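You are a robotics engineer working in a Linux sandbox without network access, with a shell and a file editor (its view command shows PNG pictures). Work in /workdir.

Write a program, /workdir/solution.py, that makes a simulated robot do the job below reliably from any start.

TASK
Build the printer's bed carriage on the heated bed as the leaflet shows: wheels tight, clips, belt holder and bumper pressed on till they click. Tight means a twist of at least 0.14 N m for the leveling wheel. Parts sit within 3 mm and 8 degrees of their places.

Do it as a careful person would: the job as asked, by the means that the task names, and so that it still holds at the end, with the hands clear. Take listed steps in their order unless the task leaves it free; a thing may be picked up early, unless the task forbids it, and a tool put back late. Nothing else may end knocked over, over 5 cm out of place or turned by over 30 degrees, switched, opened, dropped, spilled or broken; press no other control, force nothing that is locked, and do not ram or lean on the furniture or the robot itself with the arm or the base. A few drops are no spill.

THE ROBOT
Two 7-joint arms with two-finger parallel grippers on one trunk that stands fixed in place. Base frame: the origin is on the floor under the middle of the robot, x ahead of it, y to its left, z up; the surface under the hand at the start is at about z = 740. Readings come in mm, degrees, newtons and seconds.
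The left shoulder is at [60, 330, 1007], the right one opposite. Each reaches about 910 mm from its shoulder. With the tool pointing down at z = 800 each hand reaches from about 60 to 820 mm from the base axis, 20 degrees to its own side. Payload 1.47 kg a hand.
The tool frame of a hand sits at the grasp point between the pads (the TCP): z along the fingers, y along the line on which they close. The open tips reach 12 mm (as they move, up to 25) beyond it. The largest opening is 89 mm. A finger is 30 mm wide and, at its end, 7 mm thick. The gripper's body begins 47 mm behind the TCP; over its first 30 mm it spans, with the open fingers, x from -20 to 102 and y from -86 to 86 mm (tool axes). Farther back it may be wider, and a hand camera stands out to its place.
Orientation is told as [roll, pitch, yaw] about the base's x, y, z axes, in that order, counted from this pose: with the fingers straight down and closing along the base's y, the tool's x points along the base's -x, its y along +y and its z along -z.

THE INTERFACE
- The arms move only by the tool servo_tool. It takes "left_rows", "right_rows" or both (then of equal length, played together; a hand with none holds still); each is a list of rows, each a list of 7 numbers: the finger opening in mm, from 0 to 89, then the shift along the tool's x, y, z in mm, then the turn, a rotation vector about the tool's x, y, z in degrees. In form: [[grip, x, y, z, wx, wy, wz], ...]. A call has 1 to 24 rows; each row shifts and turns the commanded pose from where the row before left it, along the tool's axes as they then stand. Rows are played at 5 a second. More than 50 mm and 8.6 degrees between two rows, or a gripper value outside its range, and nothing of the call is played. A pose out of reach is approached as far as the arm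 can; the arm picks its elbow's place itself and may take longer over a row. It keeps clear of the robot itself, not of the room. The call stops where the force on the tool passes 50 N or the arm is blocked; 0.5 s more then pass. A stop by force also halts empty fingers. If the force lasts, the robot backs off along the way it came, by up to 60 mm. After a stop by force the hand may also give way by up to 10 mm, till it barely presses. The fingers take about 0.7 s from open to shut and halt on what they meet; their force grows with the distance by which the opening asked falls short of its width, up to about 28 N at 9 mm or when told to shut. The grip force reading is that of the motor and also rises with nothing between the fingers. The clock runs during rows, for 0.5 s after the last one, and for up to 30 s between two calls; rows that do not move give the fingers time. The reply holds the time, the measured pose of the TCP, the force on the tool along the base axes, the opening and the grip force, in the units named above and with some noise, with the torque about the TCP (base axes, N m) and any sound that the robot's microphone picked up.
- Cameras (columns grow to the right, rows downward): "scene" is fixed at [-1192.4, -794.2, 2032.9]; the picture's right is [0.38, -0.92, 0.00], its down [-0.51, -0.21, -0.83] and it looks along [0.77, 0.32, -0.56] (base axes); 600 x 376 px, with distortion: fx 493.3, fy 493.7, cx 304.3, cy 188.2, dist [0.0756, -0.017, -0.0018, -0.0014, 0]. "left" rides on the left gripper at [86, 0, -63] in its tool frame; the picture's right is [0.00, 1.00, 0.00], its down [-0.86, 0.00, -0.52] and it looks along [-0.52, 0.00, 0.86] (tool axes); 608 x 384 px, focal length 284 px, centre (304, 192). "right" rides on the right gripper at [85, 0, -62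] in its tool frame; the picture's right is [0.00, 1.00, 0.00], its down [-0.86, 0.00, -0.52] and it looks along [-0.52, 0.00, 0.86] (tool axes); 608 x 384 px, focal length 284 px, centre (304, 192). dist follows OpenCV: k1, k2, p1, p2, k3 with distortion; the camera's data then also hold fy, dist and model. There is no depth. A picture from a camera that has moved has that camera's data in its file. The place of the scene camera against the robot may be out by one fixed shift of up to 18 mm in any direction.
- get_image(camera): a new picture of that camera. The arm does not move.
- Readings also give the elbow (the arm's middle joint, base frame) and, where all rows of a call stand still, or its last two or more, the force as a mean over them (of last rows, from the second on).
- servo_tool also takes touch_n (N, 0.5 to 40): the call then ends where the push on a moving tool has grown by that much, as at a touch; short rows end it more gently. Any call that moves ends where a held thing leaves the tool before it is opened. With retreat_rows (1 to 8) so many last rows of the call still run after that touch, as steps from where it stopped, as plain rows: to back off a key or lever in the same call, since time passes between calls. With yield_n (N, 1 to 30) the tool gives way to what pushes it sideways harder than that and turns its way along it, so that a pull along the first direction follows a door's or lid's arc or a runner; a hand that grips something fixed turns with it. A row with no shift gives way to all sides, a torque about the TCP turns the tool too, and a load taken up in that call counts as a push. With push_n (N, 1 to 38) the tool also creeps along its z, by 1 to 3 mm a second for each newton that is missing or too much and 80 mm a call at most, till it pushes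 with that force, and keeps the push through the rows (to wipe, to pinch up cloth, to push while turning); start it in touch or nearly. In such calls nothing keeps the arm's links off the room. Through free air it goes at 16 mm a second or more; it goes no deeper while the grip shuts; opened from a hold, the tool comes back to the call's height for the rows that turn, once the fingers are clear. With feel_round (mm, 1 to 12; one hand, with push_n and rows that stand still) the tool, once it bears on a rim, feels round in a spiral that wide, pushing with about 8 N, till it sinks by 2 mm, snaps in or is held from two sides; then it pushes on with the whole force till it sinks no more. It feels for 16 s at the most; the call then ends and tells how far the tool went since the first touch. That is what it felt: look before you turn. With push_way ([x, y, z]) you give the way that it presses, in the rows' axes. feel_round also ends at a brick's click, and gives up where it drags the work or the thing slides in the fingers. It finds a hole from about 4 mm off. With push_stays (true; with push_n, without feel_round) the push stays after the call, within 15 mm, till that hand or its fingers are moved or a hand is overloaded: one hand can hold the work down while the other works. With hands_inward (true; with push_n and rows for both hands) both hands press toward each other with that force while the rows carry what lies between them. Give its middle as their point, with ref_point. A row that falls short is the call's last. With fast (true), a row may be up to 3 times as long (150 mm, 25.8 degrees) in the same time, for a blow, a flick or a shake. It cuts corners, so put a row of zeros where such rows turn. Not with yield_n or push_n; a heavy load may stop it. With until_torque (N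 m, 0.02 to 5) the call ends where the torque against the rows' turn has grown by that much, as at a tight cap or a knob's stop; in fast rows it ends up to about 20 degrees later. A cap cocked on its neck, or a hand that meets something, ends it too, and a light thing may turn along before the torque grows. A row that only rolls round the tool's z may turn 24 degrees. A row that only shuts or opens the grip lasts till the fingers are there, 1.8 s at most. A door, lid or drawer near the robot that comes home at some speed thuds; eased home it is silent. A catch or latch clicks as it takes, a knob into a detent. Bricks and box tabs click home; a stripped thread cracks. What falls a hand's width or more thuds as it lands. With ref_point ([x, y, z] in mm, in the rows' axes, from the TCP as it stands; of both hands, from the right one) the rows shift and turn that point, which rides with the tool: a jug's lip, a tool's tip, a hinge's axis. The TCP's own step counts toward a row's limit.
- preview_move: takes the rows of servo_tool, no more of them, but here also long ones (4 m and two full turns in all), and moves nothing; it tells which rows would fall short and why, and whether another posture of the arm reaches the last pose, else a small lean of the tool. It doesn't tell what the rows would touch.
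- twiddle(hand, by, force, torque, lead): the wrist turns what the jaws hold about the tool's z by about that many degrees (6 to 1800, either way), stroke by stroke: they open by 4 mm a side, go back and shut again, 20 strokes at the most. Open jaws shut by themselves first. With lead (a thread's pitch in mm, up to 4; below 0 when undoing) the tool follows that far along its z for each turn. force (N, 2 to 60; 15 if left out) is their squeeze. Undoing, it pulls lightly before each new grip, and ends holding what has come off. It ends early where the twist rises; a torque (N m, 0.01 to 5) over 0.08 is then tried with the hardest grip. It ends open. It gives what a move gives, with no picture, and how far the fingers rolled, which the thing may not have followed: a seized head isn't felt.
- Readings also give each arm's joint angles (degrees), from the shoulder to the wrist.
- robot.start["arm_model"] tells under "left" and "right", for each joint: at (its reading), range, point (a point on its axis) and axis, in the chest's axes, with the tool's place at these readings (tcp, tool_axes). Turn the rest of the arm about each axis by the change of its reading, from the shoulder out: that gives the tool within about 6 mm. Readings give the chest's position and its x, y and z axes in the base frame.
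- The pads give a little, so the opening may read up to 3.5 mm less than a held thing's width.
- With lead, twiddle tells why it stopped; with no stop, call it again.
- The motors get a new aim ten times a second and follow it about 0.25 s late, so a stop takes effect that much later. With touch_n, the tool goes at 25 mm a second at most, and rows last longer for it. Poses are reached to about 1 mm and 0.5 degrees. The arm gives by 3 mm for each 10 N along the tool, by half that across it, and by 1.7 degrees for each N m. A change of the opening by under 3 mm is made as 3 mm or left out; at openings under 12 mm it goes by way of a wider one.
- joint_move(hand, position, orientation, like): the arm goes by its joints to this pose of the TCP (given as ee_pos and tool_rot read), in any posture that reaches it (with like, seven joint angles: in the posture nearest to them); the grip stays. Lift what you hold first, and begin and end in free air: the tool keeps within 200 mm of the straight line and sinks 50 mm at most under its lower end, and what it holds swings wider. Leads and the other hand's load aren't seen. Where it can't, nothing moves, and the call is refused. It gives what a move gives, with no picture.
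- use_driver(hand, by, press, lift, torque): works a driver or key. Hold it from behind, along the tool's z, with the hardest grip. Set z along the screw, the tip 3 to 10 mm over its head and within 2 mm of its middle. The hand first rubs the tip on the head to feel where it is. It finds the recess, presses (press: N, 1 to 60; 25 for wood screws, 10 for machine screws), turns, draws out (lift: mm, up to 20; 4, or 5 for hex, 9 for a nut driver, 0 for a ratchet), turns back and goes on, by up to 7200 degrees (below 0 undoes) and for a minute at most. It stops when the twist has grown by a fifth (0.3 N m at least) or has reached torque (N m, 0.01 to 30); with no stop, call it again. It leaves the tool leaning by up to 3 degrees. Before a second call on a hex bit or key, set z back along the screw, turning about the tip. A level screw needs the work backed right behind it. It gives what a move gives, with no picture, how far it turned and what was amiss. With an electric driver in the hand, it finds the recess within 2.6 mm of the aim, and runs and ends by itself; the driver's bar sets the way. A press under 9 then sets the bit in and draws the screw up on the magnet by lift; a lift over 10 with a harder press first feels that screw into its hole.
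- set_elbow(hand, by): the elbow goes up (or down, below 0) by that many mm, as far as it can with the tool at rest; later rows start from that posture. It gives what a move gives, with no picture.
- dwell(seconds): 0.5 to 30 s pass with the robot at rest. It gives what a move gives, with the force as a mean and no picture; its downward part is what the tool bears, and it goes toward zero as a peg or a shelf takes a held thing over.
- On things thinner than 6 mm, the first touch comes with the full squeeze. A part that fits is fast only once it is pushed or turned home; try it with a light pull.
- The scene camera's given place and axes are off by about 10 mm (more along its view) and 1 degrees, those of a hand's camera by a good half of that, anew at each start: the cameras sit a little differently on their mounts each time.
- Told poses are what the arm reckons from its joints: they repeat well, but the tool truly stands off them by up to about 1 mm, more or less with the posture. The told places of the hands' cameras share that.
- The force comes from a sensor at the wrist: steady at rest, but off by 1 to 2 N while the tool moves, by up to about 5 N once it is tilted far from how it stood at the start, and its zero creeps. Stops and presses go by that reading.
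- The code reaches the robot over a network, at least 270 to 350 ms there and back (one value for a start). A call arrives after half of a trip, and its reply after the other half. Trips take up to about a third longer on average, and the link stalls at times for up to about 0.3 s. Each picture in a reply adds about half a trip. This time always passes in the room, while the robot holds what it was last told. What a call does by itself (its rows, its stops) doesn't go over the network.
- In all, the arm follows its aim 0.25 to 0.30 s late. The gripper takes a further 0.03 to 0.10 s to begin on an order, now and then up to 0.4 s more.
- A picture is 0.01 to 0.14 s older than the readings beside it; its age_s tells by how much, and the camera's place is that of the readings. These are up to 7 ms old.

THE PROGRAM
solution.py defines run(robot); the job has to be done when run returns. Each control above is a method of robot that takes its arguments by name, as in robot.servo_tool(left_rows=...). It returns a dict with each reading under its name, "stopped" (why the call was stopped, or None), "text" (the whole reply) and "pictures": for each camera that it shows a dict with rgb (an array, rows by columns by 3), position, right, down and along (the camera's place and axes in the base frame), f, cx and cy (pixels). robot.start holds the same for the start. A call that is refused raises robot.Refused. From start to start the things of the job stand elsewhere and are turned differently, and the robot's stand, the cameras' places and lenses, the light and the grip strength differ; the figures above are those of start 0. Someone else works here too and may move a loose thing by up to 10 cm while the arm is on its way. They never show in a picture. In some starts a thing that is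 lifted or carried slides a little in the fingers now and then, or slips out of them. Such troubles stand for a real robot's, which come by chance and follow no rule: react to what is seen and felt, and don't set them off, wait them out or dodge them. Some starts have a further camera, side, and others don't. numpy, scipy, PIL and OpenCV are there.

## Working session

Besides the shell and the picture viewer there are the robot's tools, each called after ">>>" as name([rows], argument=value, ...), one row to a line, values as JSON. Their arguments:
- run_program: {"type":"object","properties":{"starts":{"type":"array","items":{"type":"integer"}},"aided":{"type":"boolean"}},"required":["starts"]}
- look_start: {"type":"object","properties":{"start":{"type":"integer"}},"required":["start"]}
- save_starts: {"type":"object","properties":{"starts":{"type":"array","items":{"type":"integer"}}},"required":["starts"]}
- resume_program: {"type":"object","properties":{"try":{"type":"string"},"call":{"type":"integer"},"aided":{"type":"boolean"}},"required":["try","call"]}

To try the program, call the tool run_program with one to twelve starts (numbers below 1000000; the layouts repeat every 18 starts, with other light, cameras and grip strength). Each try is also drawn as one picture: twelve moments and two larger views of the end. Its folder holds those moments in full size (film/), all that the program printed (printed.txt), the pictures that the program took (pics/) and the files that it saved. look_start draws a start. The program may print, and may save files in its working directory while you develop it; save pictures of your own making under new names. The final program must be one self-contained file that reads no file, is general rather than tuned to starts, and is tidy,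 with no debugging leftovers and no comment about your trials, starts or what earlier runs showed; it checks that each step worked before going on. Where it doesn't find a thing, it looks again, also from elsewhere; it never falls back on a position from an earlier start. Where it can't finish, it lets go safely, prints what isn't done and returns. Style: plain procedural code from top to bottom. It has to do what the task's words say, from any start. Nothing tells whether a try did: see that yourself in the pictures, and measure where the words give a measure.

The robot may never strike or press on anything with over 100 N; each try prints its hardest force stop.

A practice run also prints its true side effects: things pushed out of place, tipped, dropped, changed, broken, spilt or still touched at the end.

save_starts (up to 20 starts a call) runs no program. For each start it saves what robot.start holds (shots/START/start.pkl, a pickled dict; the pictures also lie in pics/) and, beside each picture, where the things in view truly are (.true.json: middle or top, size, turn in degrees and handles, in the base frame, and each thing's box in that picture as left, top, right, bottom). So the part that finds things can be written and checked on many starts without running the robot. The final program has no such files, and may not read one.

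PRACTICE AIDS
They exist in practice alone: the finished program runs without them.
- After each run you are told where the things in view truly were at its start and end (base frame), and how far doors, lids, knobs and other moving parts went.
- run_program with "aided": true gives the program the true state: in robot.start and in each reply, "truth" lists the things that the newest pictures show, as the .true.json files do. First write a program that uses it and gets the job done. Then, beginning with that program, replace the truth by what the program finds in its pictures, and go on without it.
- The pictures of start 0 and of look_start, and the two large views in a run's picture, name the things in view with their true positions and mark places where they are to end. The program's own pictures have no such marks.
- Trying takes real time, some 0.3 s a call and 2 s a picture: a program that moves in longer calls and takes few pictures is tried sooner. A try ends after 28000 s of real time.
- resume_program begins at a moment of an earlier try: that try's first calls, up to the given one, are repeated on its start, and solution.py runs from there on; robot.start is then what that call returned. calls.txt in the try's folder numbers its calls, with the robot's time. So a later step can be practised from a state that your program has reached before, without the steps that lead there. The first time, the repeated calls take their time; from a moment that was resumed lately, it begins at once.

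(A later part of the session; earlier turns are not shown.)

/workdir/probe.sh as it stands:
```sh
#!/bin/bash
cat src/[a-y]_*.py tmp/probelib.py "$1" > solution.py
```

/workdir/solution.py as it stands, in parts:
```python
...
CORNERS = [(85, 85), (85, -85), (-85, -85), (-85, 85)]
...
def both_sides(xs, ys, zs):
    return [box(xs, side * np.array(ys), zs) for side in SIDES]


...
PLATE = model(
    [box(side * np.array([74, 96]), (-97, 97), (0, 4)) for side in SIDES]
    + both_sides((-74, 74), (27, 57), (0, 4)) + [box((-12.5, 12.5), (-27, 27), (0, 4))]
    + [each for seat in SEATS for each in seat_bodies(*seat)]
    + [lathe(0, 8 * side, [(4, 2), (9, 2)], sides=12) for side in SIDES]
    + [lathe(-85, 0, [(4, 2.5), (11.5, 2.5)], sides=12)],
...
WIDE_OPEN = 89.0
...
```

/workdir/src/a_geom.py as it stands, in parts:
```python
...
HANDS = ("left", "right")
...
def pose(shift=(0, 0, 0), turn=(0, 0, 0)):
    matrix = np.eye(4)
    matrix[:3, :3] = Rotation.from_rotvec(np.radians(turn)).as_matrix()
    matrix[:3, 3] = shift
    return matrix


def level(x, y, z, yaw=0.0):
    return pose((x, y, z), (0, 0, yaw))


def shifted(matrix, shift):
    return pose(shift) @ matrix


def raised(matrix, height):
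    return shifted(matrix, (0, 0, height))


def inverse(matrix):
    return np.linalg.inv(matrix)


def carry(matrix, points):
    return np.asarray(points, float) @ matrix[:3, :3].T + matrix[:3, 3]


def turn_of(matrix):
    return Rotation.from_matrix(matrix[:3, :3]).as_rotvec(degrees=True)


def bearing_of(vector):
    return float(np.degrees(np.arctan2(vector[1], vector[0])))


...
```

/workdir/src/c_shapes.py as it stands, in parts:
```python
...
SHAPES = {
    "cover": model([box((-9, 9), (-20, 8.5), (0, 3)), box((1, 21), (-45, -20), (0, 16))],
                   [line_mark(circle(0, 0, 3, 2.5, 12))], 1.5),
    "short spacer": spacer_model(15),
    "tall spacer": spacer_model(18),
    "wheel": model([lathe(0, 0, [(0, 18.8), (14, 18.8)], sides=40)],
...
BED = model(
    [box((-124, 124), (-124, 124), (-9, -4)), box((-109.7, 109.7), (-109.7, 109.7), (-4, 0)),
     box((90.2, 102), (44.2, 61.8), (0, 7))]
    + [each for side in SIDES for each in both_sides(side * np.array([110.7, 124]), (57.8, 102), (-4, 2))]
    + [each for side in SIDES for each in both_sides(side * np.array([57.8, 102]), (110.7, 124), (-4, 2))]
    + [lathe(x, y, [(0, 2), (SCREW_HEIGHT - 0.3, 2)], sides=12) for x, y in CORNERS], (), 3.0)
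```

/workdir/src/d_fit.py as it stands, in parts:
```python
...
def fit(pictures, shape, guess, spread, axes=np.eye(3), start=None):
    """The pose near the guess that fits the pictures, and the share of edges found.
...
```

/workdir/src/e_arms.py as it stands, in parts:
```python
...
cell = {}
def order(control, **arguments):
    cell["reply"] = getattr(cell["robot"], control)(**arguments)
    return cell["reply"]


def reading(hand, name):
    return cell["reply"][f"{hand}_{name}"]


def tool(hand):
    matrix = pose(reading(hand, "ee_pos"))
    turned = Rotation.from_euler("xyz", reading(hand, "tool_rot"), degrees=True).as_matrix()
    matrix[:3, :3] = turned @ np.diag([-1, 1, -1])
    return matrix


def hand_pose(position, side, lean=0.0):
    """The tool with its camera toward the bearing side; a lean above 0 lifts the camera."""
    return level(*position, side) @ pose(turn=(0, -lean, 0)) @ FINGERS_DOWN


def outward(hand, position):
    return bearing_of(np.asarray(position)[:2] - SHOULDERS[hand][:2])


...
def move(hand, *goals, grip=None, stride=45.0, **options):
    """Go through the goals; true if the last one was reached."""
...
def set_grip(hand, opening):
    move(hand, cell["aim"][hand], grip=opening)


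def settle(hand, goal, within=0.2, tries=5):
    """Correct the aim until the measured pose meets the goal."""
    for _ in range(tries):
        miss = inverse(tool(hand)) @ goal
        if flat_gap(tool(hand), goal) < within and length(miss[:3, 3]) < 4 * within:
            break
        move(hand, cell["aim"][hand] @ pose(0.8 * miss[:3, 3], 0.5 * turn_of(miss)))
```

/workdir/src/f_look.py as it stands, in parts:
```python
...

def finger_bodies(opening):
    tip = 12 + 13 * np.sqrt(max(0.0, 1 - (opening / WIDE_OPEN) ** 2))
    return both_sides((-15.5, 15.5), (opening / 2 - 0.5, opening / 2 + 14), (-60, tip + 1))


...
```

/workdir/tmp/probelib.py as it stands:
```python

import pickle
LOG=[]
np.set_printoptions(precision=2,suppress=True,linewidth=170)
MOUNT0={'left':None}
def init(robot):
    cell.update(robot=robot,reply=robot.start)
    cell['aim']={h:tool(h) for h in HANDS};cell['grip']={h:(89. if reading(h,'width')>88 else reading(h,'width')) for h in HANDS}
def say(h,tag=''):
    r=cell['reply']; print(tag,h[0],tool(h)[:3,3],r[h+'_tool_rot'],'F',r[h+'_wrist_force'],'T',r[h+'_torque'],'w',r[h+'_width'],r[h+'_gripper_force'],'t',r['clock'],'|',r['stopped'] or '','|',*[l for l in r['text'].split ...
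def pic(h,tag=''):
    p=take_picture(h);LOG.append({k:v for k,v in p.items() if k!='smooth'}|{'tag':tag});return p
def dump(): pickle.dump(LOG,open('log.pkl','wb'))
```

>>> run_program(starts=[0])

```text
start 0: the program ran to its end; ended at 100 s after 48 calls; force stops 1, the hardest at 50 N; side effects: none; picture: runs/010_start0/film.png
truly, at the start (base frame, mm): terminal cover middle [263.0, -34.0, 748.0], turned -152.0 degrees; short spacer middle [501.0, -194.0, 747.0], turned -107.0 degrees; tall spacer middle [427.0, -281.0, 749.0], turned -71.0 degrees; tall spacer middle [644.0, -305.0, 749.0], turned 82.0 degrees; carriage plate middle [410.0, 240.0, 770.0], turned -92.0 degrees; linear bearing middle [285.0, -374.0, 747.0], turned 37.0 degrees; linear bearing middle [584.0, -239.0, 747.0], turned -135.0 degrees; leveling wheel middle [539.0, -310.0, 747.0], turned 106.0 degrees; leveling wheel middle [392.0, -393.0, 747.0], turned 126.0 degrees; leveling wheel middle [527.0, -381.0, 747.0], turned 21.0 degrees; leveling wheel middle [405.0, -501.0, 747.0], turned -169.0 degrees; bearing clip middle [270.0, 158.0, 748.0], turned -13.0 degrees; bearing clip middle [279.0, -108.0, 748.0], turned 129.0 degrees; bearing clip middle [519.0, -257.0, 748.0], turned -179.0 degrees; end bumper middle [264.0, 46.0, 749.0], turned 84.0 degrees; heated bed middle [442.0, 0.0, 761.0], turned -90.0 degrees
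truly, at the end (base frame, mm): terminal cover middle [263.0, -34.0, 748.0], turned -152.0 degrees; short spacer middle [501.0, -194.0, 747.0], turned -107.0 degrees; tall spacer middle [427.0, -281.0, 749.0], turned -71.0 degrees; tall spacer middle [308.0, -241.0, 749.0], turned -38.0 degrees; carriage plate middle [410.0, 240.0, 770.0], turned -92.0 degrees; linear bearing middle [285.0, -374.0, 747.0], turned 37.0 degrees; linear bearing middle [275.0, -180.0, 747.0], turned -79.0 degrees; leveling wheel middle [539.0, -310.0, 747.0], turned 106.0 degrees; leveling wheel middle [392.0, -393.0, 747.0], turned 126.0 degrees; leveling wheel middle [527.0, -381.0, 747.0], turned 21.0 degrees; leveling wheel middle [405.0, -501.0, 747.0], turned -169.0 degrees; bearing clip middle [270.0, 158.0, 748.0], turned -13.0 degrees; bearing clip middle [279.0, -108.0, 748.0], turned 129.0 degrees; bearing clip middle [519.0, -257.0, 748.0], turned -179.0 degrees; end bumper middle [264.0, 46.0, 749.0], turned 84.0 degrees; bearing rack middle [364.0, -248.0, 744.0], turned -90.0 degrees
, -0.2, 179.8] F [0.0, 0.1, -0.1] T [0.0, -0.01, 0.01] w 0.0 16.7 t 79.6 |  | stops so far: 1, the hardest at 50 N
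touch w16 r [ 379.8 -220.8  771.1] [0.1, -0.3, 179.8] F [0.1, 0.0, 0.0] T [0.01, 0.03, 0.03] w 16.0 0.1 t 83.5 | stopped in row 7 (right hand): the force on the tool changed by as much as was asked; the commanded pose now lies on the row's line, as far along as the tool got | stops so far: 1, the hardest at 50 N stopped in row 7 (right hand): the force on the tool changed by as much as was asked; the commanded pose now lies on the row's line, as far along as the tool got
touch w30 r [ 380.  -220.2  772.9] [0.0, 0.2, -179.7] F [-0.3, -0.4, 1.0] T [0.01, 0.02, 0.02] w 29.9 0.4 t 87.1 | stopped in row 6 (right hand): the force on the tool changed by as much as was asked; the commanded pose now lies on the row's line, as far along as the tool got | stops so far: 1, the hardest at 50 N stopped in row 6 (right hand): the force on the tool changed by as much as was asked; the commanded pose now lies on the row's line, as far along as the tool got
touch w40 r [ 380.1 -219.8  772. ] [0.0, 0.2, 179.9] F [0.0, 0.0, 0.6] T [0.04, 0.0, 0.03] w 40.0 0.2 t 90.9 | stopped in row 6 (right hand): the force on the tool changed by as much as was asked; the commanded pose now lies on the row's line, as far along as the tool got | stops so far: 1, the hardest at 50 N stopped in row 6 (right hand): the force on the tool changed by as much as was asked; the commanded pose now lies on the row's line, as far along as the tool got
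touch w50 r [ 380.3 -219.9  770.2] [-0.1, 0.2, 179.8] F [0.1, 0.2, -0.1] T [-0.01, 0.01, 0.02] w 50.0 0.0 t 94.8 | stopped in row 7 (right hand): the force on the tool changed by as much as was asked; the commanded pose now lies on the row's line, as far along as the tool got | stops so far: 1, the hardest at 50 N stopped in row 7 (right hand): the force on the tool changed by as much as was asked; the commanded pose now lies on the row's line, as far along as the tool got
touch w70 r [ 380.1 -220.1  766.5] [0.1, -0.2, -179.7] F [-0.2, -0.3, 1.0] T [0.09, 0.02, 0.04] w 70.4 0.2 t 98.9 | stopped in row 9 (right hand): the force on the tool changed by as much as was asked; the commanded pose now lies on the row's line, as far along as the tool got | stops so far: 1, the hardest at 50 N stopped in row 9 (right hand): the force on the tool changed by as much as was asked; the commanded pose now lies on the row's line, as far along as the tool got
```

```bash
cd /workdir; sed -i "s/'|',r\['stopped'\] or '','|',/'|',/; s/'right joints'))\])/'right joints','stops so far'))])/" tmp/probelib.py; head -22 runs/010_start0/printed.txt | cut -c1-330
```

```text
True [19.8, -7.5, 24.1, 152.9, 16.9, 3.1, -12.2] 1
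True [14.6, 19.4, 28.0, 113.7, -11.9, 49.8, 8.9] 1
True [-0.8, 12.4, 41.3, 119.4, 0.8, 46.6, -61.3] -58
True [-8.0, 27.2, 51.3, 104.1, -9.7, 67.9, -123.7] -129
True [32.4, 12.7, 18.1, 123.0, -33.7, 46.5, 103.9] 73
left 5 [441.93  -0.44 749.08] [ 0.    0.   -0.13] pose([86.75, -0.48, -60.39],[-24.568, -24.871, 87.448])
True [64.5, -7.8, -27.6, 152.3, -24.8, 3.9, 20.3] -1
True [73.5, 20.8, -35.1, 113.4, 15.1, 50.4, -9.6] -1
True [62.6, 9.7, -24.5, 119.7, 17.4, 47.8, -72.8] 58
True [52.5, 19.1, -18.5, 103.8, 17.3, 69.9, -143.4] 129
True [102.8, 20.3, -55.3, 124.0, -5.0, 40.5, 83.9] -73
right 5 [441.85   0.46 749.02] [ 0.    0.   -0.28] pose([98.89, 4.2, -72.12],[-24.421, -24.347, 87.648])
above r [ 379.1 -220.   789.6] [-0.1, 0.0, 179.8] F [0.5, -0.2, 0.0] T [0.04, 0.07, 0.01] w 0.0 22.7 t 66.1 |  |
settled r [ 380.6 -219.8  789.8] [0.0, 0.1, 179.8] F [-0.1, 0.1, -0.1] T [0.0, -0.01, 0.02] w 0.0 22.4 t 71.6 |  |
touch r [ 380.1 -219.5  770.7] [0.0, 0.0, 179.8] F [-0.3, -0.1, 3.9] T [0.0, 0.04, 0.04] w 6.0 0.7 t 73.6 | stopped in row 1 (right hand): the force on the tool passed its limit at 50 N (the readings are from after the stop); the commanded pose is now the measured one | stops so far: 1, the hardest at 50 N stopped in row 1 (righ
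zero r [ 379.5 -220.1  770.4] [0.0, 0.0, 179.8] F [0.1, 0.0, 0.5] T [0.01, 0.01, 0.01] w 0.0 22.1 t 74.9 |  | stops so far: 1, the hardest at 50 N
up10 r [ 379.5 -220.   780.1] [0.0, 0.1, 179.8] F [0.0, 0.1, -0.1] T [-0.01, 0.0, 0.01] w 0.0 16.9 t 76.0 |  | stops so far: 1, the hardest at 50 N
touch r [ 379.6 -219.4  770.2] [0.0, 0.0, 179.8] F [0.1, -0.3, 0.7] T [0.1, 0.05, 0.01] w 0.0 21.5 t 78.5 | stopped in row 8 (right hand): the force on the tool changed by as much as was asked; the commanded pose now lies on the row's line, as far along as the tool got | stops so far: 1, the hardest at 50 N stopped in row 8 (rig
up10 r [ 379.2 -219.7  780. ] [0.1, -0.2, 179.8] F [0.0, 0.1, -0.1] T [0.0, -0.01, 0.01] w 0.0 16.7 t 79.6 |  | stops so far: 1, the hardest at 50 N
touch w16 r [ 379.8 -220.8  771.1] [0.1, -0.3, 179.8] F [0.1, 0.0, 0.0] T [0.01, 0.03, 0.03] w 16.0 0.1 t 83.5 | stopped in row 7 (right hand): the force on the tool changed by as much as was asked; the commanded pose now lies on the row's line, as far along as the tool got | stops so far: 1, the hardest at 50 N stopped in row 7
touch w30 r [ 380.  -220.2  772.9] [0.0, 0.2, -179.7] F [-0.3, -0.4, 1.0] T [0.01, 0.02, 0.02] w 29.9 0.4 t 87.1 | stopped in row 6 (right hand): the force on the tool changed by as much as was asked; the commanded pose now lies on the row's line, as far along as the tool got | stops so far: 1, the hardest at 50 N stopped in row
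touch w40 r [ 380.1 -219.8  772. ] [0.0, 0.2, 179.9] F [0.0, 0.0, 0.6] T [0.04, 0.0, 0.03] w 40.0 0.2 t 90.9 | stopped in row 6 (right hand): the force on the tool changed by as much as was asked; the commanded pose now lies on the row's line, as far along as the tool got | stops so far: 1, the hardest at 50 N stopped in row 6 (
```

```bash
cd /workdir; cat >> tmp/probelib.py <<'E'
def init0(robot):
    init(robot);cell['mount']={'left':pose([86.7, -0.5, -60.35],[-24.5, -24.82, 87.38]),'right':pose([98.89, 4.2, -72.12],[-24.421, -24.347, 87.648])}
def park(o):
    s=1 if o=='left' else -1
    move(o,raised(cell['aim'][o],max(0,900-tool(o)[2,3])),hand_pose((330,s*480,1000),outward(o,(330,s*480))))
def still(h,n=2,**kw):
    order('servo_tool',**{h+'_rows':[[cell['grip'][h],0,0,0,0,0,0]]*n},**kw);cell['aim'][h]=tool(h)
def grab(h,P,G,w,shape,tag,spread=(2,2,.3,0,0,0)):
    T=P@G
    move(h,raised(T,120),raised(T,45),grip=w+14)
    P,s=fit([pic(h,tag+' table')],shape,P,spread);print(tag,'seen',P[:3,3],round(bearing_of(P[:3,0]),1),round(s,2));T=P@G
    move(h,raised(T,12));move(h,T,stride=5);settle(h,T,0.3,3)
    set_grip(h,0);say(h,'grip');H=inverse(tool(h))@P
    move(h,raised(T,60))
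    Q,s=fit([pic(h,tag+' held')],shape,tool(h)@H,(1,.5,.3,.5,2,.5),tool(h)[:3,:3]);H2=inverse(tool(h))@Q
    print('held',H[:3,3],H2[:3,3],turn_of(inverse(H)@H2),round(s,2))
    return H,H2
E
cat > tmp/p2.py <<'E'
def run(robot):
    init0(robot);bed=level(441.9,0.2,749)
    park('left');h='right'
    g=hand_pose((460,-420,790),-20);move(h,raised(g,80),g,grip=0)
    for w in(0,16,30,40,50,70,89):
        move(h,raised(g,-15),grip=w);move(h,raised(g,-45),touch_n=2,stride=1);print(w,round(tool(h)[2,3]-740,1),reading(h,'wrist_force'))
    move(h,raised(g,60))
    H,H2=grab(h,level(427,-281,740),hand_pose((0,0,27),20),16,SHAPES['tall spacer'],'spacer')
    S=bed@level(-85,-85,28)
    move(h,raised(S,40)@inverse(H))
    for dx,dy in((0,0),(.6,0),(0,1),(-1.5,0),(1.5,1.5),(0,-2.5),(0,0)):
        T=shifted(S,(dx,dy,0))@inverse(H)
        move(h,raised(T,3));settle(h,raised(T,2),0.15);p=pic(h,'above')
        B,s=fit([p],BED,bed,(1,1,.5,.1,.1,.2));Q,s2=fit([p],SHAPES['tall spacer'],tool(h)@H,(1,.5,.3,.5,2,.5),tool(h)[:3,:3])
        print('---',dx,dy,'rel',Q[:3,3]-carry(B,(-85,-85,28)),'by arm',(tool(h)@H)[:3,3]-S[:3,3],round(s,2),round(s2,2))
        ok=move(h,raised(cell['aim'][h],-7),touch_n=3,stride=0.7);print(ok,(tool(h)@H)[:3,3]-S[:3,3],reading(h,'wrist_force'))
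        if not ok:
            still(h,push_n=6,feel_round=4);say(h,'feel');print((tool(h)@H)[:3,3]-S[:3,3])
        move(h,raised(cell['aim'][h],780+27-tool(h)[2,3]))
    dump()
E
./probe.sh tmp/p2.py
```

```text
(no output)
```

>>> run_program(starts=[0])

```text
start 0: the program ran to its end; ended at 207 s after 97 calls; force stops 0; side effects: yb spacer1 is still touched; picture: runs/011_start0/film.png
truly, at the start (base frame, mm): terminal cover middle [263.0, -34.0, 748.0], turned -152.0 degrees; short spacer middle [501.0, -194.0, 747.0], turned -107.0 degrees; tall spacer middle [427.0, -281.0, 749.0], turned -71.0 degrees; tall spacer middle [644.0, -305.0, 749.0], turned 82.0 degrees; carriage plate middle [410.0, 240.0, 770.0], turned -92.0 degrees; linear bearing middle [285.0, -374.0, 747.0], turned 37.0 degrees; linear bearing middle [584.0, -239.0, 747.0], turned -135.0 degrees; leveling wheel middle [539.0, -310.0, 747.0], turned 106.0 degrees; leveling wheel middle [392.0, -393.0, 747.0], turned 126.0 degrees; leveling wheel middle [527.0, -381.0, 747.0], turned 21.0 degrees; leveling wheel middle [405.0, -501.0, 747.0], turned -169.0 degrees; bearing clip middle [270.0, 158.0, 748.0], turned -13.0 degrees; bearing clip middle [279.0, -108.0, 748.0], turned 129.0 degrees; bearing clip middle [519.0, -257.0, 748.0], turned -179.0 degrees; end bumper middle [264.0, 46.0, 749.0], turned 84.0 degrees; heated bed middle [442.0, 0.0, 761.0], turned -90.0 degrees
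truly, at the end (base frame, mm): terminal cover middle [263.0, -34.0, 748.0], turned -152.0 degrees; short spacer middle [501.0, -194.0, 747.0], turned -107.0 degrees; tall spacer middle [356.0, -84.0, 792.0], turned -77.0 degrees; tall spacer middle [644.0, -305.0, 749.0], turned 82.0 degrees; tall spacer middle [308.0, -241.0, 749.0], turned -38.0 degrees; carriage plate middle [410.0, 240.0, 770.0], turned -92.0 degrees; linear bearing middle [285.0, -374.0, 747.0], turned 37.0 degrees; linear bearing middle [275.0, -180.0, 747.0], turned -79.0 degrees; linear bearing middle [584.0, -239.0, 747.0], turned -135.0 degrees; leveling wheel middle [539.0, -310.0, 747.0], turned 106.0 degrees; leveling wheel middle [392.0, -393.0, 747.0], turned 126.0 degrees; leveling wheel middle [527.0, -381.0, 747.0], turned 21.0 degrees; leveling wheel middle [405.0, -501.0, 747.0], turned -169.0 degrees; bearing clip middle [270.0, 158.0, 748.0], turned -13.0 degrees; bearing clip middle [279.0, -108.0, 748.0], turned 129.0 degrees; bearing clip middle [519.0, -257.0, 748.0], turned -179.0 degrees
 -0.1]
feel r [356.3 -85.2 775.7] [-0.4, 0.4, -159.9] F [-0.1, -0.1, -0.3] T [0.01, -0.01, 0.02] w 16.0 28.4 t 101.0 | the right tool went since the first touch: [-1.5, -0.6, -27.8] stopped in row 2 (right hand): it sank and bears again, or is held from two sides; the commanded pose is now the measured one
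[ -0.93  -0.26 -28.67]
--- 0 1 rel [-0.88  0.47  2.78] by arm [0.93 0.54 2.63] 0.69 0.84
False [ 1.43  0.84 -1.07] [0.3, -0.2, -0.1]
feel r [356.  -85.8 775.4] [0.4, 0.1, -160.3] F [0.2, 0.2, -0.2] T [0.03, 0.0, 0.02] w 16.0 28.0 t 119.5 | the right tool went since the first touch: [-2.7, -2.1, -27.8] stopped in row 2 (right hand): it sank and bears again, or is held from two sides; the commanded pose is now the measured one
[ -1.24  -1.26 -28.97]
--- -1.5 0 rel [-3.35  0.41  2.26] by arm [-1.78  0.57  2.03] 0.71 0.74
False [-1.18  0.37 -1.77] [0.1, -0.4, 0.1]
feel r [355.7 -84.2 775.6] [0.1, 0.1, -160.0] F [0.0, -0.6, 0.6] T [0.03, 0.02, 0.02] w 16.0 28.0 t 135.9 | the right tool went since the first touch: [-0.4, 0.0, -27.0] stopped in row 2 (right hand): it sank and bears again, or is held from two sides; the commanded pose is now the measured one
[ -1.58   0.47 -28.77]
--- 1.5 1.5 rel [-1.13  1.07  1.81] by arm [0.86 1.18 1.63] 0.65 0.79
False [ 1.02  1.67 -1.07] [0.3, -0.2, -0.2]
feel r [355.7 -85.4 775.6] [0.5, 0.2, -160.0] F [-0.4, -1.0, 1.7] T [-0.01, 0.0, 0.02] w 16.0 27.9 t 155.3 | the right tool went since the first touch: [-2.6, -2.3, -27.8] stopped in row 2 (right hand): it sank and bears again, or is held from two sides; the commanded pose is now the measured one
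[ -1.47  -0.89 -28.77]
--- 0 -2.5 rel [-1.17 -2.83  2.03] by arm [ 0.4  -2.04  1.43] 0.71 0.81
False [ 0.5  -2.64 -1.07] [-0.1, 0.1, 0.1]
feel r [355.7 -84.5 774.9] [0.2, 0.0, -160.2] F [-1.4, -1.4, 3.5] T [-0.04, -0.04, 0.03] w 16.0 28.1 t 174.8 | the right tool went since the first touch: [-2.5, 2.6, -28.2] stopped in row 2 (right hand): it sank and bears again, or is held from two sides; the commanded pose is now the measured one
[ -1.61   0.11 -29.47]
--- 0 0 rel [-0.99 -0.82  1.88] by arm [-0.17 -0.58  1.63] 0.55 0.84
False [ 0.73 -0.38 -1.47] [0.0, -0.2, -0.1]
feel r [356.  -84.5 774.3] [0.0, -0.1, -159.0] F [0.0, 0.0, -0.1] T [-0.01, 0.01, 0.01] w 16.0 27.9 t 205.2 | the right tool went since the first touch: [-2.0, 0.5, -28.6] stopped in row 2 (right hand): it sank and bears again, or is held from two sides; the commanded pose is now the measured one
[ -1.39   0.17 -30.07]
```

```bash
cd /workdir; cut -c1-520 runs/011_start0/printed.txt
```

```text
0 24.3 [-0.1, -0.1, 0.2]
16 25.2 [-0.1, 0.0, 0.0]
30 25.0 [0.1, 0.0, 0.0]
40 24.0 [0.1, -0.4, -0.1]
50 23.0 [0.0, 0.0, -0.1]
70 18.6 [0.3, 0.0, 0.5]
89 12.2 [-0.1, -0.1, -0.2]
spacer seen [ 426.02 -280.63  739.93] -0.0 0.97
grip r [ 426.4 -280.5  767.3] [0.1, 0.1, -160.0] F [0.1, -0.1, 0.0] T [0.02, 0.03, 0.02] w 14.5 28.3 t 65.6 |
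held [-0.45 -0.06 27.37] [-0.12 -0.14 27.4 ] [ 0.11 -0.38 -0.  ] 0.53
--- 0 0 rel [-0.53  0.12  2.05] by arm [-0.13 -0.05  1.73] 0.66 0.39
False [ 0.27  0.35 -1.27] [-0.2, -0.4, 0.6]
feel r [356.4 -85.6 775.8] [0.2, 0.0, -160.0] F [-0.6, -1.3, 2.4] T [0.05, 0.04, 0.02] w 16.0 27.8 t 81.9 | the right tool went since the first touch: [-1.2, -1.3, -27.1] stopped in row 2 (right hand): it sank and bears again, or is held from two sides; the commanded pose is now the measured one
[ -0.91  -0.99 -28.57]
--- 0.6 0 rel [-1.17 -0.31  1.23] by arm [ 0.57 -0.25  1.13] 0.64 0.58
False [ 0.67 -0.05 -0.97] [0.1, 0.0, -0.1]
feel r [356.3 -85.2 775.7] [-0.4, 0.4, -159.9] F [-0.1, -0.1, -0.3] T [0.01, -0.01, 0.02] w 16.0 28.4 t 101.0 | the right tool went since the first touch: [-1.5, -0.6, -27.8] stopped in row 2 (right hand): it sank and bears again, or is held from two sides; the commanded pose is now the measured one
[ -0.93  -0.26 -28.67]
--- 0 1 rel [-0.88  0.47  2.78] by arm [0.93 0.54 2.63] 0.69 0.84
False [ 1.43  0.84 -1.07] [0.3, -0.2, -0.1]
feel r [356.  -85.8 775.4] [0.4, 0.1, -160.3] F [0.2, 0.2, -0.2] T [0.03, 0.0, 0.02] w 16.0 28.0 t 119.5 | the right tool went since the first touch: [-2.7, -2.1, -27.8] stopped in row 2 (right hand): it sank and bears again, or is held from two sides; the commanded pose is now the measured one
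[ -1.24  -1.26 -28.97]
--- -1.5 0 rel [-3.35  0.41  2.26] by arm [-1.78  0.57  2.03] 0.71 0.74
False [-1.18  0.37 -1.77] [0.1, -0.4, 0.1]
feel r [355.7 -84.2 775.6] [0.1, 0.1, -160.0] F [0.0, -0.6, 0.6] T [0.03, 0.02, 0.02] w 16.0 28.0 t 135.9 | the right tool went since the first touch: [-0.4, 0.0, -27.0] stopped in row 2 (right hand): it sank and bears again, or is held from two sides; the commanded pose is now the measured one
[ -1.58   0.47 -28.77]
--- 1.5 1.5 rel [-1.13  1.07  1.81] by arm [0.86 1.18 1.63] 0.65 0.79
False [ 1.02  1.67 -1.07] [0.3, -0.2, -0.2]
feel r [355.7 -85.4 775.6] [0.5, 0.2, -160.0] F [-0.4, -1.0, 1.7] T [-0.01, 0.0, 0.02] w 16.0 27.9 t 155.3 | the right tool went since the first touch: [-2.6, -2.3, -27.8] stopped in row 2 (right hand): it sank and bears again, or is held from two sides; the commanded pose is now the measured one
[ -1.47  -0.89 -28.77]
--- 0 -2.5 rel [-1.17 -2.83  2.03] by arm [ 0.4  -2.04  1.43] 0.71 0.81
False [ 0.5  -2.64 -1.07] [-0.1, 0.1, 0.1]
feel r [355.7 -84.5 774.9] [0.2, 0.0, -160.2] F [-1.4, -1.4, 3.5] T [-0.04, -0.04, 0.03] w 16.0 28.1 t 174.8 | the right tool went since the first touch: [-2.5, 2.6, -28.2] stopped in row 2 (right hand): it sank and bears again, or is held from two sides; the commanded pose is now the measured one
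[ -1.61   0.11 -29.47]
--- 0 0 rel [-0.99 -0.82  1.88] by arm [-0.17 -0.58  1.63] 0.55 0.84
False [ 0.73 -0.38 -1.47] [0.0, -0.2, -0.1]
feel r [356.  -84.5 774.3] [0.0, -0.1, -159.0] F [0.0, 0.0, -0.1] T [-0.01, 0.01, 0.01] w 16.0 27.9 t 205.2 | the right tool went since the first touch: [-2.0, 0.5, -28.6] stopped in row 2 (right hand): it sank and bears again, or is held from two sides; the commanded pose is now the measured one
[ -1.39   0.17 -30.07]
```

```bash
cd /workdir; python3 - <<'E'
s=open('src/f_look.py').read()
s=s.replace('''def finger_bodies(opening):
    tip = 12 + 13 * np.sqrt(max(0.0, 1 - (opening / WIDE_OPEN) ** 2))
    return both_sides((-15.5, 15.5), (opening / 2 - 0.5, opening / 2 + 14), (-60, tip + 1))
''','''def tip_reach(opening):
    """How far the finger tips stand beyond the TCP."""
    return 25.0 - 12.8 * ((opening - 18) / 71) ** 2


def finger_bodies(opening):
    return both_sides((-15, 15), (opening / 2, opening / 2 + 14), (-60, tip_reach(opening)))
''')
open('src/f_look.py','w').write(s)
E
cat >> tmp/probelib.py <<'E'
def put(h,H,T,depth,shape,tag,push=6,feel=4,w=None,over=40):
    G=T@inverse(H)
    move(h,raised(cell['aim'][h],max(0,G[2,3]+depth+15-tool(h)[2,3])),raised(G,depth+15),raised(G,depth+3));settle(h,raised(G,depth+2),0.3,2);p=pic(h,tag+' above')
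    Q,s2=fit([p],shape,tool(h)@H,(1,.5,.3,.5,2,.5),tool(h)[:3,:3]);print(tag,'above',Q[:3,3]-T[:3,3],turn_of(Q@inverse(T)),round(s2,2))
    if feel: still(h,push_n=push,feel_round=feel)
    else: move(h,raised(G,-2),touch_n=push,stride=1)
    say(h,tag+' in');print('   left',(tool(h)@H)[:3,3]-T[:3,3]);pic(h,tag+' in')
    if w:
        set_grip(h,w);move(h,raised(cell['aim'][h],over))
        Q,s2=fit([pic(h,tag+' done')],shape,T,(1,1,1,2,2,2));print(tag,'done',Q[:3,3]-T[:3,3],turn_of(Q@inverse(T)),round(s2,2))
E
cat > tmp/p3.py <<'E'
def run(robot):
    init0(robot);bed=level(441.9,0,749)
    park('right');h='left'
    H,H2=grab(h,level(263,-34,740,-152+90)@pose((-6,18,0)),hand_pose((11,-30,29),90),20,SHAPES['cover'],'cover',(2,2,.3,0,0,3))
    put(h,H2,bed@level(85,85,0),28,SHAPES['cover'],'cover',w=32)
    park(h);h='right'
    for n,P,k,z in(('tall spacer',(427,-281),1,0),('tall spacer',(644,-305),2,0),('tall spacer',(308,-241),3,0),('short spacer',(501,-194),0,3)):
        H,H2=grab(h,level(*P,740),hand_pose((0,0,28),20),16,SHAPES[n],n)
        put(h,H,bed@level(*CORNERS[k],z),28-z,SHAPES[n],n,w=28);move(h,raised(cell['aim'][h],30))
    park(h);h='left'
    H,H2=grab(h,level(410,240,764,-2),hand_pose((0,0,21),-90),25,PLATE,'plate',(2,2,.3,0,0,1))
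    put(h,H2,bed@level(0,0,18),10,PLATE,'plate',w=40,over=90)
    park(h);h='right'
    H,H2=grab(h,level(392,-393,740),hand_pose((0,0,27),20),39,SHAPES['wheel'],'wheel')
    put(h,H,bed@level(-85,-85,22),6,SHAPES['wheel'],'wheel')
    dump()
E
./probe.sh tmp/p3.py
```

```text
(no output)
```

>>> run_program(starts=[0])

```text
start 0: the program ran to its end; ended at 237 s after 131 calls; force stops 0; side effects: yb bed is still touched; picture: runs/012_start0/film.png
truly, at the start (base frame, mm): terminal cover middle [263.0, -34.0, 748.0], turned -152.0 degrees; short spacer middle [501.0, -194.0, 747.0], turned -107.0 degrees; tall spacer middle [427.0, -281.0, 749.0], turned -71.0 degrees; tall spacer middle [644.0, -305.0, 749.0], turned 82.0 degrees; carriage plate middle [410.0, 240.0, 770.0], turned -92.0 degrees; linear bearing middle [285.0, -374.0, 747.0], turned 37.0 degrees; linear bearing middle [584.0, -239.0, 747.0], turned -135.0 degrees; leveling wheel middle [539.0, -310.0, 747.0], turned 106.0 degrees; leveling wheel middle [392.0, -393.0, 747.0], turned 126.0 degrees; leveling wheel middle [527.0, -381.0, 747.0], turned 21.0 degrees; leveling wheel middle [405.0, -501.0, 747.0], turned -169.0 degrees; bearing clip middle [270.0, 158.0, 748.0], turned -13.0 degrees; bearing clip middle [279.0, -108.0, 748.0], turned 129.0 degrees; bearing clip middle [519.0, -257.0, 748.0], turned -179.0 degrees; end bumper middle [264.0, 46.0, 749.0], turned 84.0 degrees; heated bed middle [442.0, 0.0, 761.0], turned -90.0 degrees
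truly, at the end (base frame, mm): terminal cover middle [534.0, 67.0, 757.0], turned -90.0 degrees; short spacer middle [528.0, 86.0, 759.0], turned -103.0 degrees; tall spacer middle [528.0, -85.0, 758.0], turned -71.0 degrees; tall spacer middle [358.0, 84.0, 758.0], turned -39.0 degrees; carriage plate middle [421.0, 67.0, 756.0], turned -91.0 degrees; linear bearing middle [285.0, -374.0, 747.0], turned 37.0 degrees; leveling wheel middle [392.0, -393.0, 747.0], turned 126.0 degrees; leveling wheel middle [527.0, -381.0, 747.0], turned 21.0 degrees; leveling wheel middle [405.0, -501.0, 747.0], turned -169.0 degrees; bearing clip middle [270.0, 158.0, 748.0], turned -13.0 degrees; bearing clip middle [279.0, -108.0, 748.0], turned 129.0 degrees; end bumper middle [264.0, 46.0, 749.0], turned 84.0 degrees; heated bed middle [442.0, 0.0, 761.0], turned -90.0 degrees; carriage rest middle [410.0, 240.0, 752.0], turned -92.0 degrees; leaflet middle [771.0, -5.0, 873.0], turned -87.0 degrees
t touch: [0.6, -1.4, -0.1] stopped in row 2 (right hand): it sank and bears again, or is held from two sides; the commanded pose is now the measured one
   left [ 0.5  -1.28 -0.39]
tall spacer done [ 0.85 -1.67 -0.92] [-0.87  1.14  0.08] 0.87
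short spacer seen [ 501.25 -193.74  739.95] 0.0 0.93
grip r [ 500.7 -193.   768. ] [0.0, -0.3, -160.0] F [0.1, 0.0, -0.4] T [0.01, 0.02, 0.01] w 14.5 28.2 t 151.5 |
held [ 0.41  0.88 28.05] [-0.22  0.53 28.01] [-0.21  0.26  0.  ] 0.43
short spacer above [-0.53 -0.13 27.9 ] [ 0.06 -0.8  -0.  ] 0.5
short spacer in r [527.2  85.2 782.3] [0.5, -0.1, -160.0] F [-0.1, -0.1, 0.5] T [0.0, -0.04, 0.01] w 15.6 28.1 t 164.1 | the right tool went since the first touch: [0.8, -0.3, -22.1] stopped in row 2 (right hand): it sank and bears again, or is held from two sides; the commanded pose is now the measured one
   left [ 1.03 -0.73  2.26]
short spacer done [-0.01 -0.42 -0.25] [-0.38  0.43  0.03] 0.87
plate seen [410.52 240.05 763.72] -2.3 0.72
grip l [410.5 240.2 784.9] [-0.1, -0.1, 87.7] F [-0.6, 0.5, 0.0] T [0.05, -0.14, 0.0] w 26.0 28.2 t 182.3 |
held [ 0.18  0.01 21.18] [-0.02 -0.25 20.72] [ 0.08  0.1  -0.01] 0.67
plate above [-12.73  65.32  27.04] [ 0.31 -0.28 -0.5 ] 0.65
plate in l [422.   66.3 775.4] [3.4, 0.0, 88.9] F [-0.2, 0.1, -1.7] T [-0.01, -0.04, 0.0] w 26.0 27.6 t 203.4 | left hand out of reach, approached as far as the arm can: row 2 (row 2: the arm would meet the robot's body; short by 0.0 mm and 0.0 degrees) the left tool went since the first touch: [-7.6, 0.0, -12.2] stopped in row 2 (left hand): it sank and bears again, or is held from two sides; the commanded pose is now the measured one
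   left [-20.87  66.34 -12.29]
plate done [-0.97 -0.77 -0.23] [ 0.77  0.15 -1.33] 0.22
wheel seen [ 392. -393.  740.] 0.0 0.0
grip r [528.5  81.7 842.8] [0.5, -0.1, -160.5] F [0.0, -0.1, -0.5] T [0.0, 0.02, 0.01] w 0.0 23.2 t 217.5 |
held [-286.95  400.99  106.8 ] [-286.95  400.99  106.8 ] [-0.  0.  0.] 0.0
wheel above [  35.3 -307.4  -28.6] [ 0. -0.  0.] 0.0
wheel in r [530.7  77.6 793. ] [0.3, -1.4, -160.5] F [0.6, -0.5, 0.6] T [0.0, 0.01, 0.01] w 0.0 22.3 t 236.6 | right hand out of reach, approached as far as the arm can: row 2 (row 2: the arm would meet the robot's body; short by 0.0 mm and 0.0 degrees) the right tool went since the first touch: [1.3, -4.3, -7.7] stopped in row 2 (right hand): it sank and bears again, or is held from two sides; the commanded pose is now the measured one
   left [  35.02 -312.52  -75.66]
```

```bash
cd /workdir; cut -c1-420 runs/012_start0/printed.txt | sed 's/; the commanded pose is now the measured one//' | head -42
```

```text
cover seen [275.38 -20.18 739.84] -61.1 0.87
grip l [254.2 -44.  769. ] [0.1, -0.2, -151.3] F [-0.1, 0.5, 0.3] T [-0.07, -0.01, 0.01] w 20.1 27.5 t 14.6 |
held [ 30.12 -10.78  29.04] [ 30.07 -11.32  29.05] [ 0.25  0.13 -0.08] 0.84
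cover above [ 0.14  0.55 31.  ] [-0.03  0.63 -0.01] 0.89
cover in l [537.1  53.9 777.8] [0.5, -0.3, -89.0] F [-0.9, 2.7, 12.1] T [-0.17, 0.12, -0.05] w 20.1 27.9 t 42.1 | the left tool went since the first touch: [-1.6, -0.9, -0.1]
   left [-1.39 -1.38 -0.51]
cover done [-1.33 -0.51  0.24] [ 0.62 -0.16  1.25] 0.8
tall spacer seen [ 426.72 -280.94  739.89] -0.0 0.96
grip r [ 426.5 -280.9  767.9] [-0.3, -0.3, -159.8] F [0.0, 0.0, -0.2] T [0.0, 0.01, 0.01] w 14.5 28.0 t 65.2 |
held [ 0.34  0.26 28.01] [ 0.35  0.02 28.03] [ 0.15 -0.59 -0.  ] 0.46
tall spacer above [-0.45  0.31 29.9 ] [-0.2  -0.27 -0.  ] 0.46
tall spacer in r [526.6 -86.1 776.8] [-0.3, -0.3, -159.9] F [-0.1, -0.1, 0.8] T [0.02, 0.0, 0.02] w 16.0 28.3 t 77.9 | the right tool went since the first touch: [-0.5, -1.4, -27.3] stopped in row 2 (right hand): it sank and bears again, or is held from two sides
   left [-0.08 -1.14 -0.21]
tall spacer done [-0.42 -1.59  0.28] [-1.32  0.31  0.11] 0.88
tall spacer seen [ 643.75 -305.88  739.95] 0.0 0.95
grip r [ 643.2 -306.4  767.3] [0.0, -0.1, -160.0] F [0.0, -0.2, 0.3] T [0.0, 0.0, 0.01] w 14.5 27.7 t 93.0 |
held [ 0.74 -0.3  27.35] [ 0.16 -0.95 27.36] [ 0.26 -1.   -0.  ] 0.55
tall spacer above [-0.95  0.03 31.06] [ 0.32 -1.03  0.1 ] 0.54
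tall spacer in r [357.  -86.6 776.2] [-0.4, 0.1, -159.8] F [-0.2, 0.6, 0.1] T [0.01, 0.01, 0.02] w 16.0 28.1 t 107.6 | the right tool went since the first touch: [0.3, -1.1, -0.1] stopped in row 2 (right hand): it sank and bears again, or is held from two sides
   left [ 0.67 -0.87 -0.15]
tall spacer done [ 0.48 -1.41  0.24] [-1.02  0.47  0.1 ] 0.86
tall spacer seen [ 308.01 -241.73  739.91] 0.0 0.97
grip r [ 307.7 -241.7  768. ] [0.0, 0.0, -159.9] F [0.1, 0.0, -0.2] T [-0.01, 0.03, 0.02] w 14.5 28.3 t 119.2 |
held [ 0.28  0.14 28.09] [-0.46 -0.06 28.06] [-0.11  0.08 -0.  ] 0.43
tall spacer above [-0.79 -0.42 29.91] [ 0.14 -0.59 -0.  ] 0.51
tall spacer in r [357.1  83.6 776.7] [-0.3, 0.1, -160.0] F [-0.7, 0.5, 0.3] T [0.02, -0.01, 0.02] w 15.6 27.6 t 136.0 | the right tool went since the first touch: [0.6, -1.4, -0.1] stopped in row 2 (right hand): it sank and bears again, or is held from two sides
   left [ 0.5  -1.28 -0.39]
tall spacer done [ 0.85 -1.67 -0.92] [-0.87  1.14  0.08] 0.87
short spacer seen [ 501.25 -193.74  739.95] 0.0 0.93
grip r [ 500.7 -193.   768. ] [0.0, -0.3, -160.0] F [0.1, 0.0, -0.4] T [0.01, 0.02, 0.01] w 14.5 28.2 t 151.5 |
held [ 0.41  0.88 28.05] [-0.22  0.53 28.01] [-0.21  0.26  0.  ] 0.43
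short spacer above [-0.53 -0.13 27.9 ] [ 0.06 -0.8  -0.  ] 0.5
short spacer in r [527.2  85.2 782.3] [0.5, -0.1, -160.0] F [-0.1, -0.1, 0.5] T [0.0, -0.04, 0.01] w 15.6 28.1 t 164.1 | the right tool went since the first touch: [0.8, -0.3, -22.1] stopped in row 2 (right hand): it sank and bears again, or is held from two sides
   left [ 1.03 -0.73  2.26]
short spacer done [-0.01 -0.42 -0.25] [-0.38  0.43  0.03] 0.87
plate seen [410.52 240.05 763.72] -2.3 0.72
grip l [410.5 240.2 784.9] [-0.1, -0.1, 87.7] F [-0.6, 0.5, 0.0] T [0.05, -0.14, 0.0] w 26.0 28.2 t 182.3 |
held [ 0.18  0.01 21.18] [-0.02 -0.25 20.72] [ 0.08  0.1  -0.01] 0.67
plate above [-12.73  65.32  27.04] [ 0.31 -0.28 -0.5 ] 0.65
plate in l [422.   66.3 775.4] [3.4, 0.0, 88.9] F [-0.2, 0.1, -1.7] T [-0.01, -0.04, 0.0] w 26.0 27.6 t 203.4 | left hand out of reach, approached as far as the arm can: row 2 (row 2: the arm would meet the robot's body; short by 0.0 mm and 0.0 degrees) the left tool went since the first touch: [-7.6, 0.0, -12.2] stopped in row 2 (left hand): it sank and bears again, or is held from two sides; the commanded pose is n
   left [-20.87  66.34 -12.29]
plate done [-0.97 -0.77 -0.23] [ 0.77  0.15 -1.33] 0.22
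```

```bash
cd /workdir; awk '$2>160 && $2<176' runs/012_start0/calls.txt; cat > tmp/p4.py <<'E'
def run(robot):
    init0(robot)
    for h in HANDS: say(h);print(reading(h,'joint angles'),reading(h,'elbow'))
    h='right';park(h);say(h);print(reading(h,'joint angles'),reading(h,'elbow'))
E
./probe.sh tmp/p4.py
```

```text
90 164.1 s servo_tool
91 164.7 s get_image
92 166.1 s servo_tool
93 167.4 s servo_tool
94 167.8 s get_image
95 169.1 s servo_tool
96 170.2 s servo_tool
97 174.7 s servo_tool
98 175.2 s get_image
```

View /workdir/runs/012_start0/film.png

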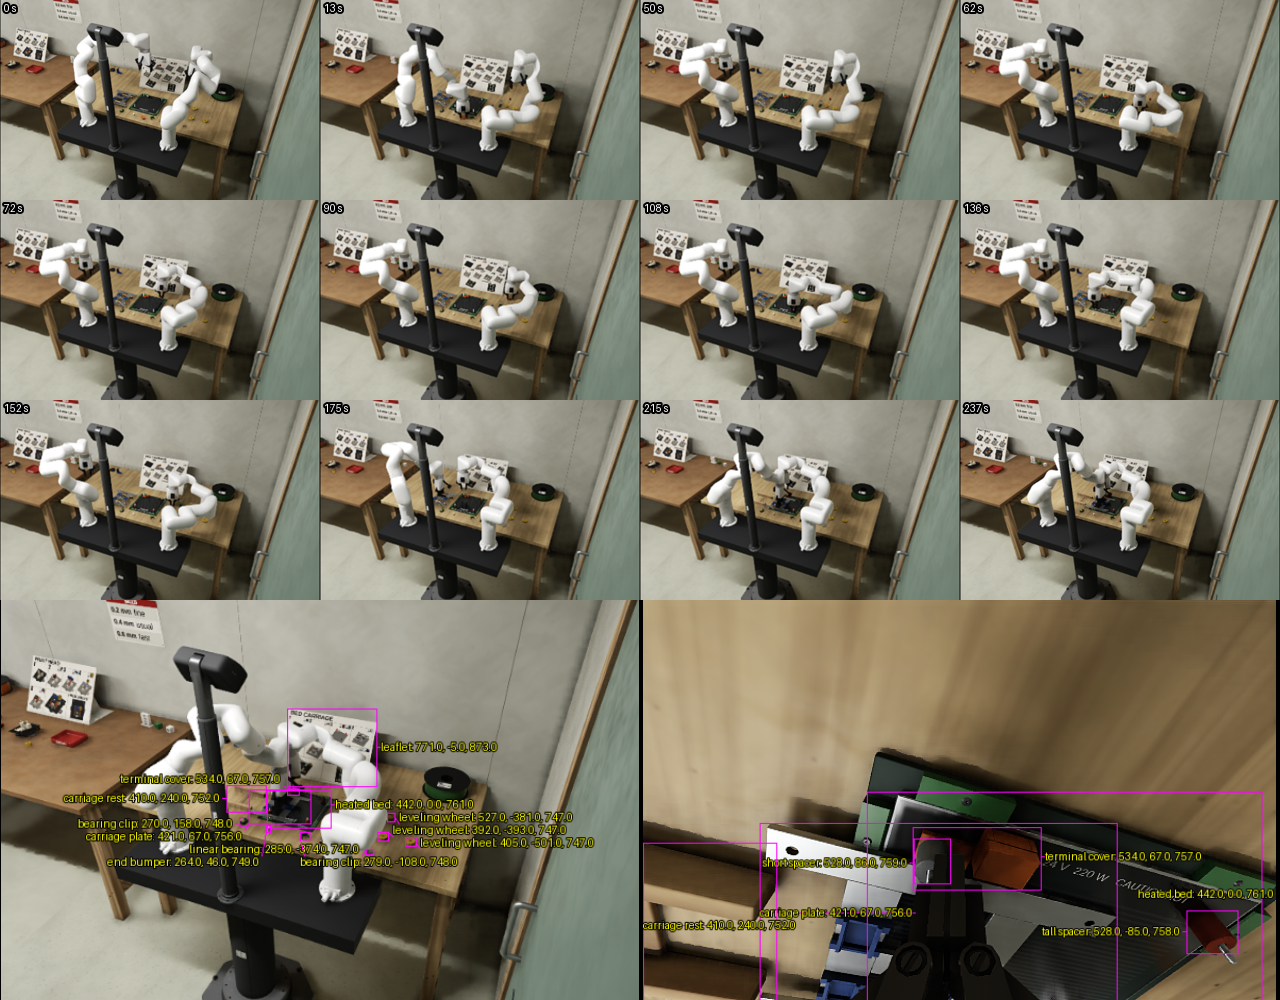

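>>> resume_program(try="012_start0", call=95)

```text
start 0: the program ran to its end; ended at 170 s after 1 calls; force stops 0; side effects: none; picture: runs/013_start0/film.png
truly, at the start (base frame, mm): terminal cover middle [263.0, -34.0, 748.0], turned -152.0 degrees; short spacer middle [501.0, -194.0, 747.0], turned -107.0 degrees; tall spacer middle [427.0, -281.0, 749.0], turned -71.0 degrees; tall spacer middle [644.0, -305.0, 749.0], turned 82.0 degrees; carriage plate middle [410.0, 240.0, 770.0], turned -92.0 degrees; linear bearing middle [285.0, -374.0, 747.0], turned 37.0 degrees; linear bearing middle [584.0, -239.0, 747.0], turned -135.0 degrees; leveling wheel middle [539.0, -310.0, 747.0], turned 106.0 degrees; leveling wheel middle [392.0, -393.0, 747.0], turned 126.0 degrees; leveling wheel middle [527.0, -381.0, 747.0], turned 21.0 degrees; leveling wheel middle [405.0, -501.0, 747.0], turned -169.0 degrees; bearing clip middle [270.0, 158.0, 748.0], turned -13.0 degrees; bearing clip middle [279.0, -108.0, 748.0], turned 129.0 degrees; bearing clip middle [519.0, -257.0, 748.0], turned -179.0 degrees; end bumper middle [264.0, 46.0, 749.0], turned 84.0 degrees; heated bed middle [442.0, 0.0, 761.0], turned -90.0 degrees
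truly, at the end (base frame, mm): terminal cover middle [533.0, 66.0, 757.0], turned -89.0 degrees; short spacer middle [527.0, 85.0, 759.0], turned -102.0 degrees; tall spacer middle [527.0, -86.0, 758.0], turned -71.0 degrees; tall spacer middle [358.0, -86.0, 758.0], turned 82.0 degrees; carriage plate middle [410.0, 240.0, 770.0], turned -92.0 degrees; linear bearing middle [285.0, -374.0, 747.0], turned 37.0 degrees; linear bearing middle [584.0, -239.0, 747.0], turned -135.0 degrees; leveling wheel middle [539.0, -310.0, 747.0], turned 106.0 degrees; leveling wheel middle [392.0, -393.0, 747.0], turned 126.0 degrees; leveling wheel middle [527.0, -381.0, 747.0], turned 21.0 degrees; leveling wheel middle [405.0, -501.0, 747.0], turned -169.0 degrees; bearing clip middle [270.0, 158.0, 748.0], turned -13.0 degrees; bearing clip middle [279.0, -108.0, 748.0], turned 129.0 degrees; bearing clip middle [519.0, -257.0, 748.0], turned -179.0 degrees; end bumper middle [264.0, 46.0, 749.0], turned 84.0 degrees; heated bed middle [442.0, -1.0, 761.0], turned -90.0 degrees
 l [326.6 479.5 994.4] [-0.3, -0.1, -150.8] F [0.1, 0.3, -0.1] T [-0.05, 0.03, 0.0] w 31.6 0.0 t 169.1 | right hand out of reach, approached as far as the arm can: row 1 (row 1: joint 1 at its end (1 is at the shoulder); short by 29.0 mm and 0.0 degrees)
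[3.0, -38.0, -25.8, 142.2, -16.5, 73.7, 16.1] [-82.1, 359.9, 1267.1]
 r [528.1  84.2 823.4] [0.5, -0.1, -160.0] F [0.0, 0.0, -0.2] T [-0.01, 0.01, 0.01] w 28.1 0.1 t 169.1 | right hand out of reach, approached as far as the arm can: row 1 (row 1: joint 1 at its end (1 is at the shoulder); short by 29.0 mm and 0.0 degrees)
[175.4, -82.5, -88.7, 80.6, -83.0, 93.0, 56.2] [354.0, -300.9, 1046.0]
 r [529.3  82.6 842.3] [0.5, -0.2, -160.5] F [-0.1, -0.3, -0.1] T [0.06, -0.01, 0.02] w 28.1 0.0 t 170.2 | right hand out of reach, approached as far as the arm can: row 1 (row 1: joint 1 at its end (1 is at the shoulder); short by 19.0 mm and 0.0 degrees)
[175.5, -80.9, -87.7, 79.7, -81.6, 94.3, 56.2] [351.8, -299.9, 1055.1]
```

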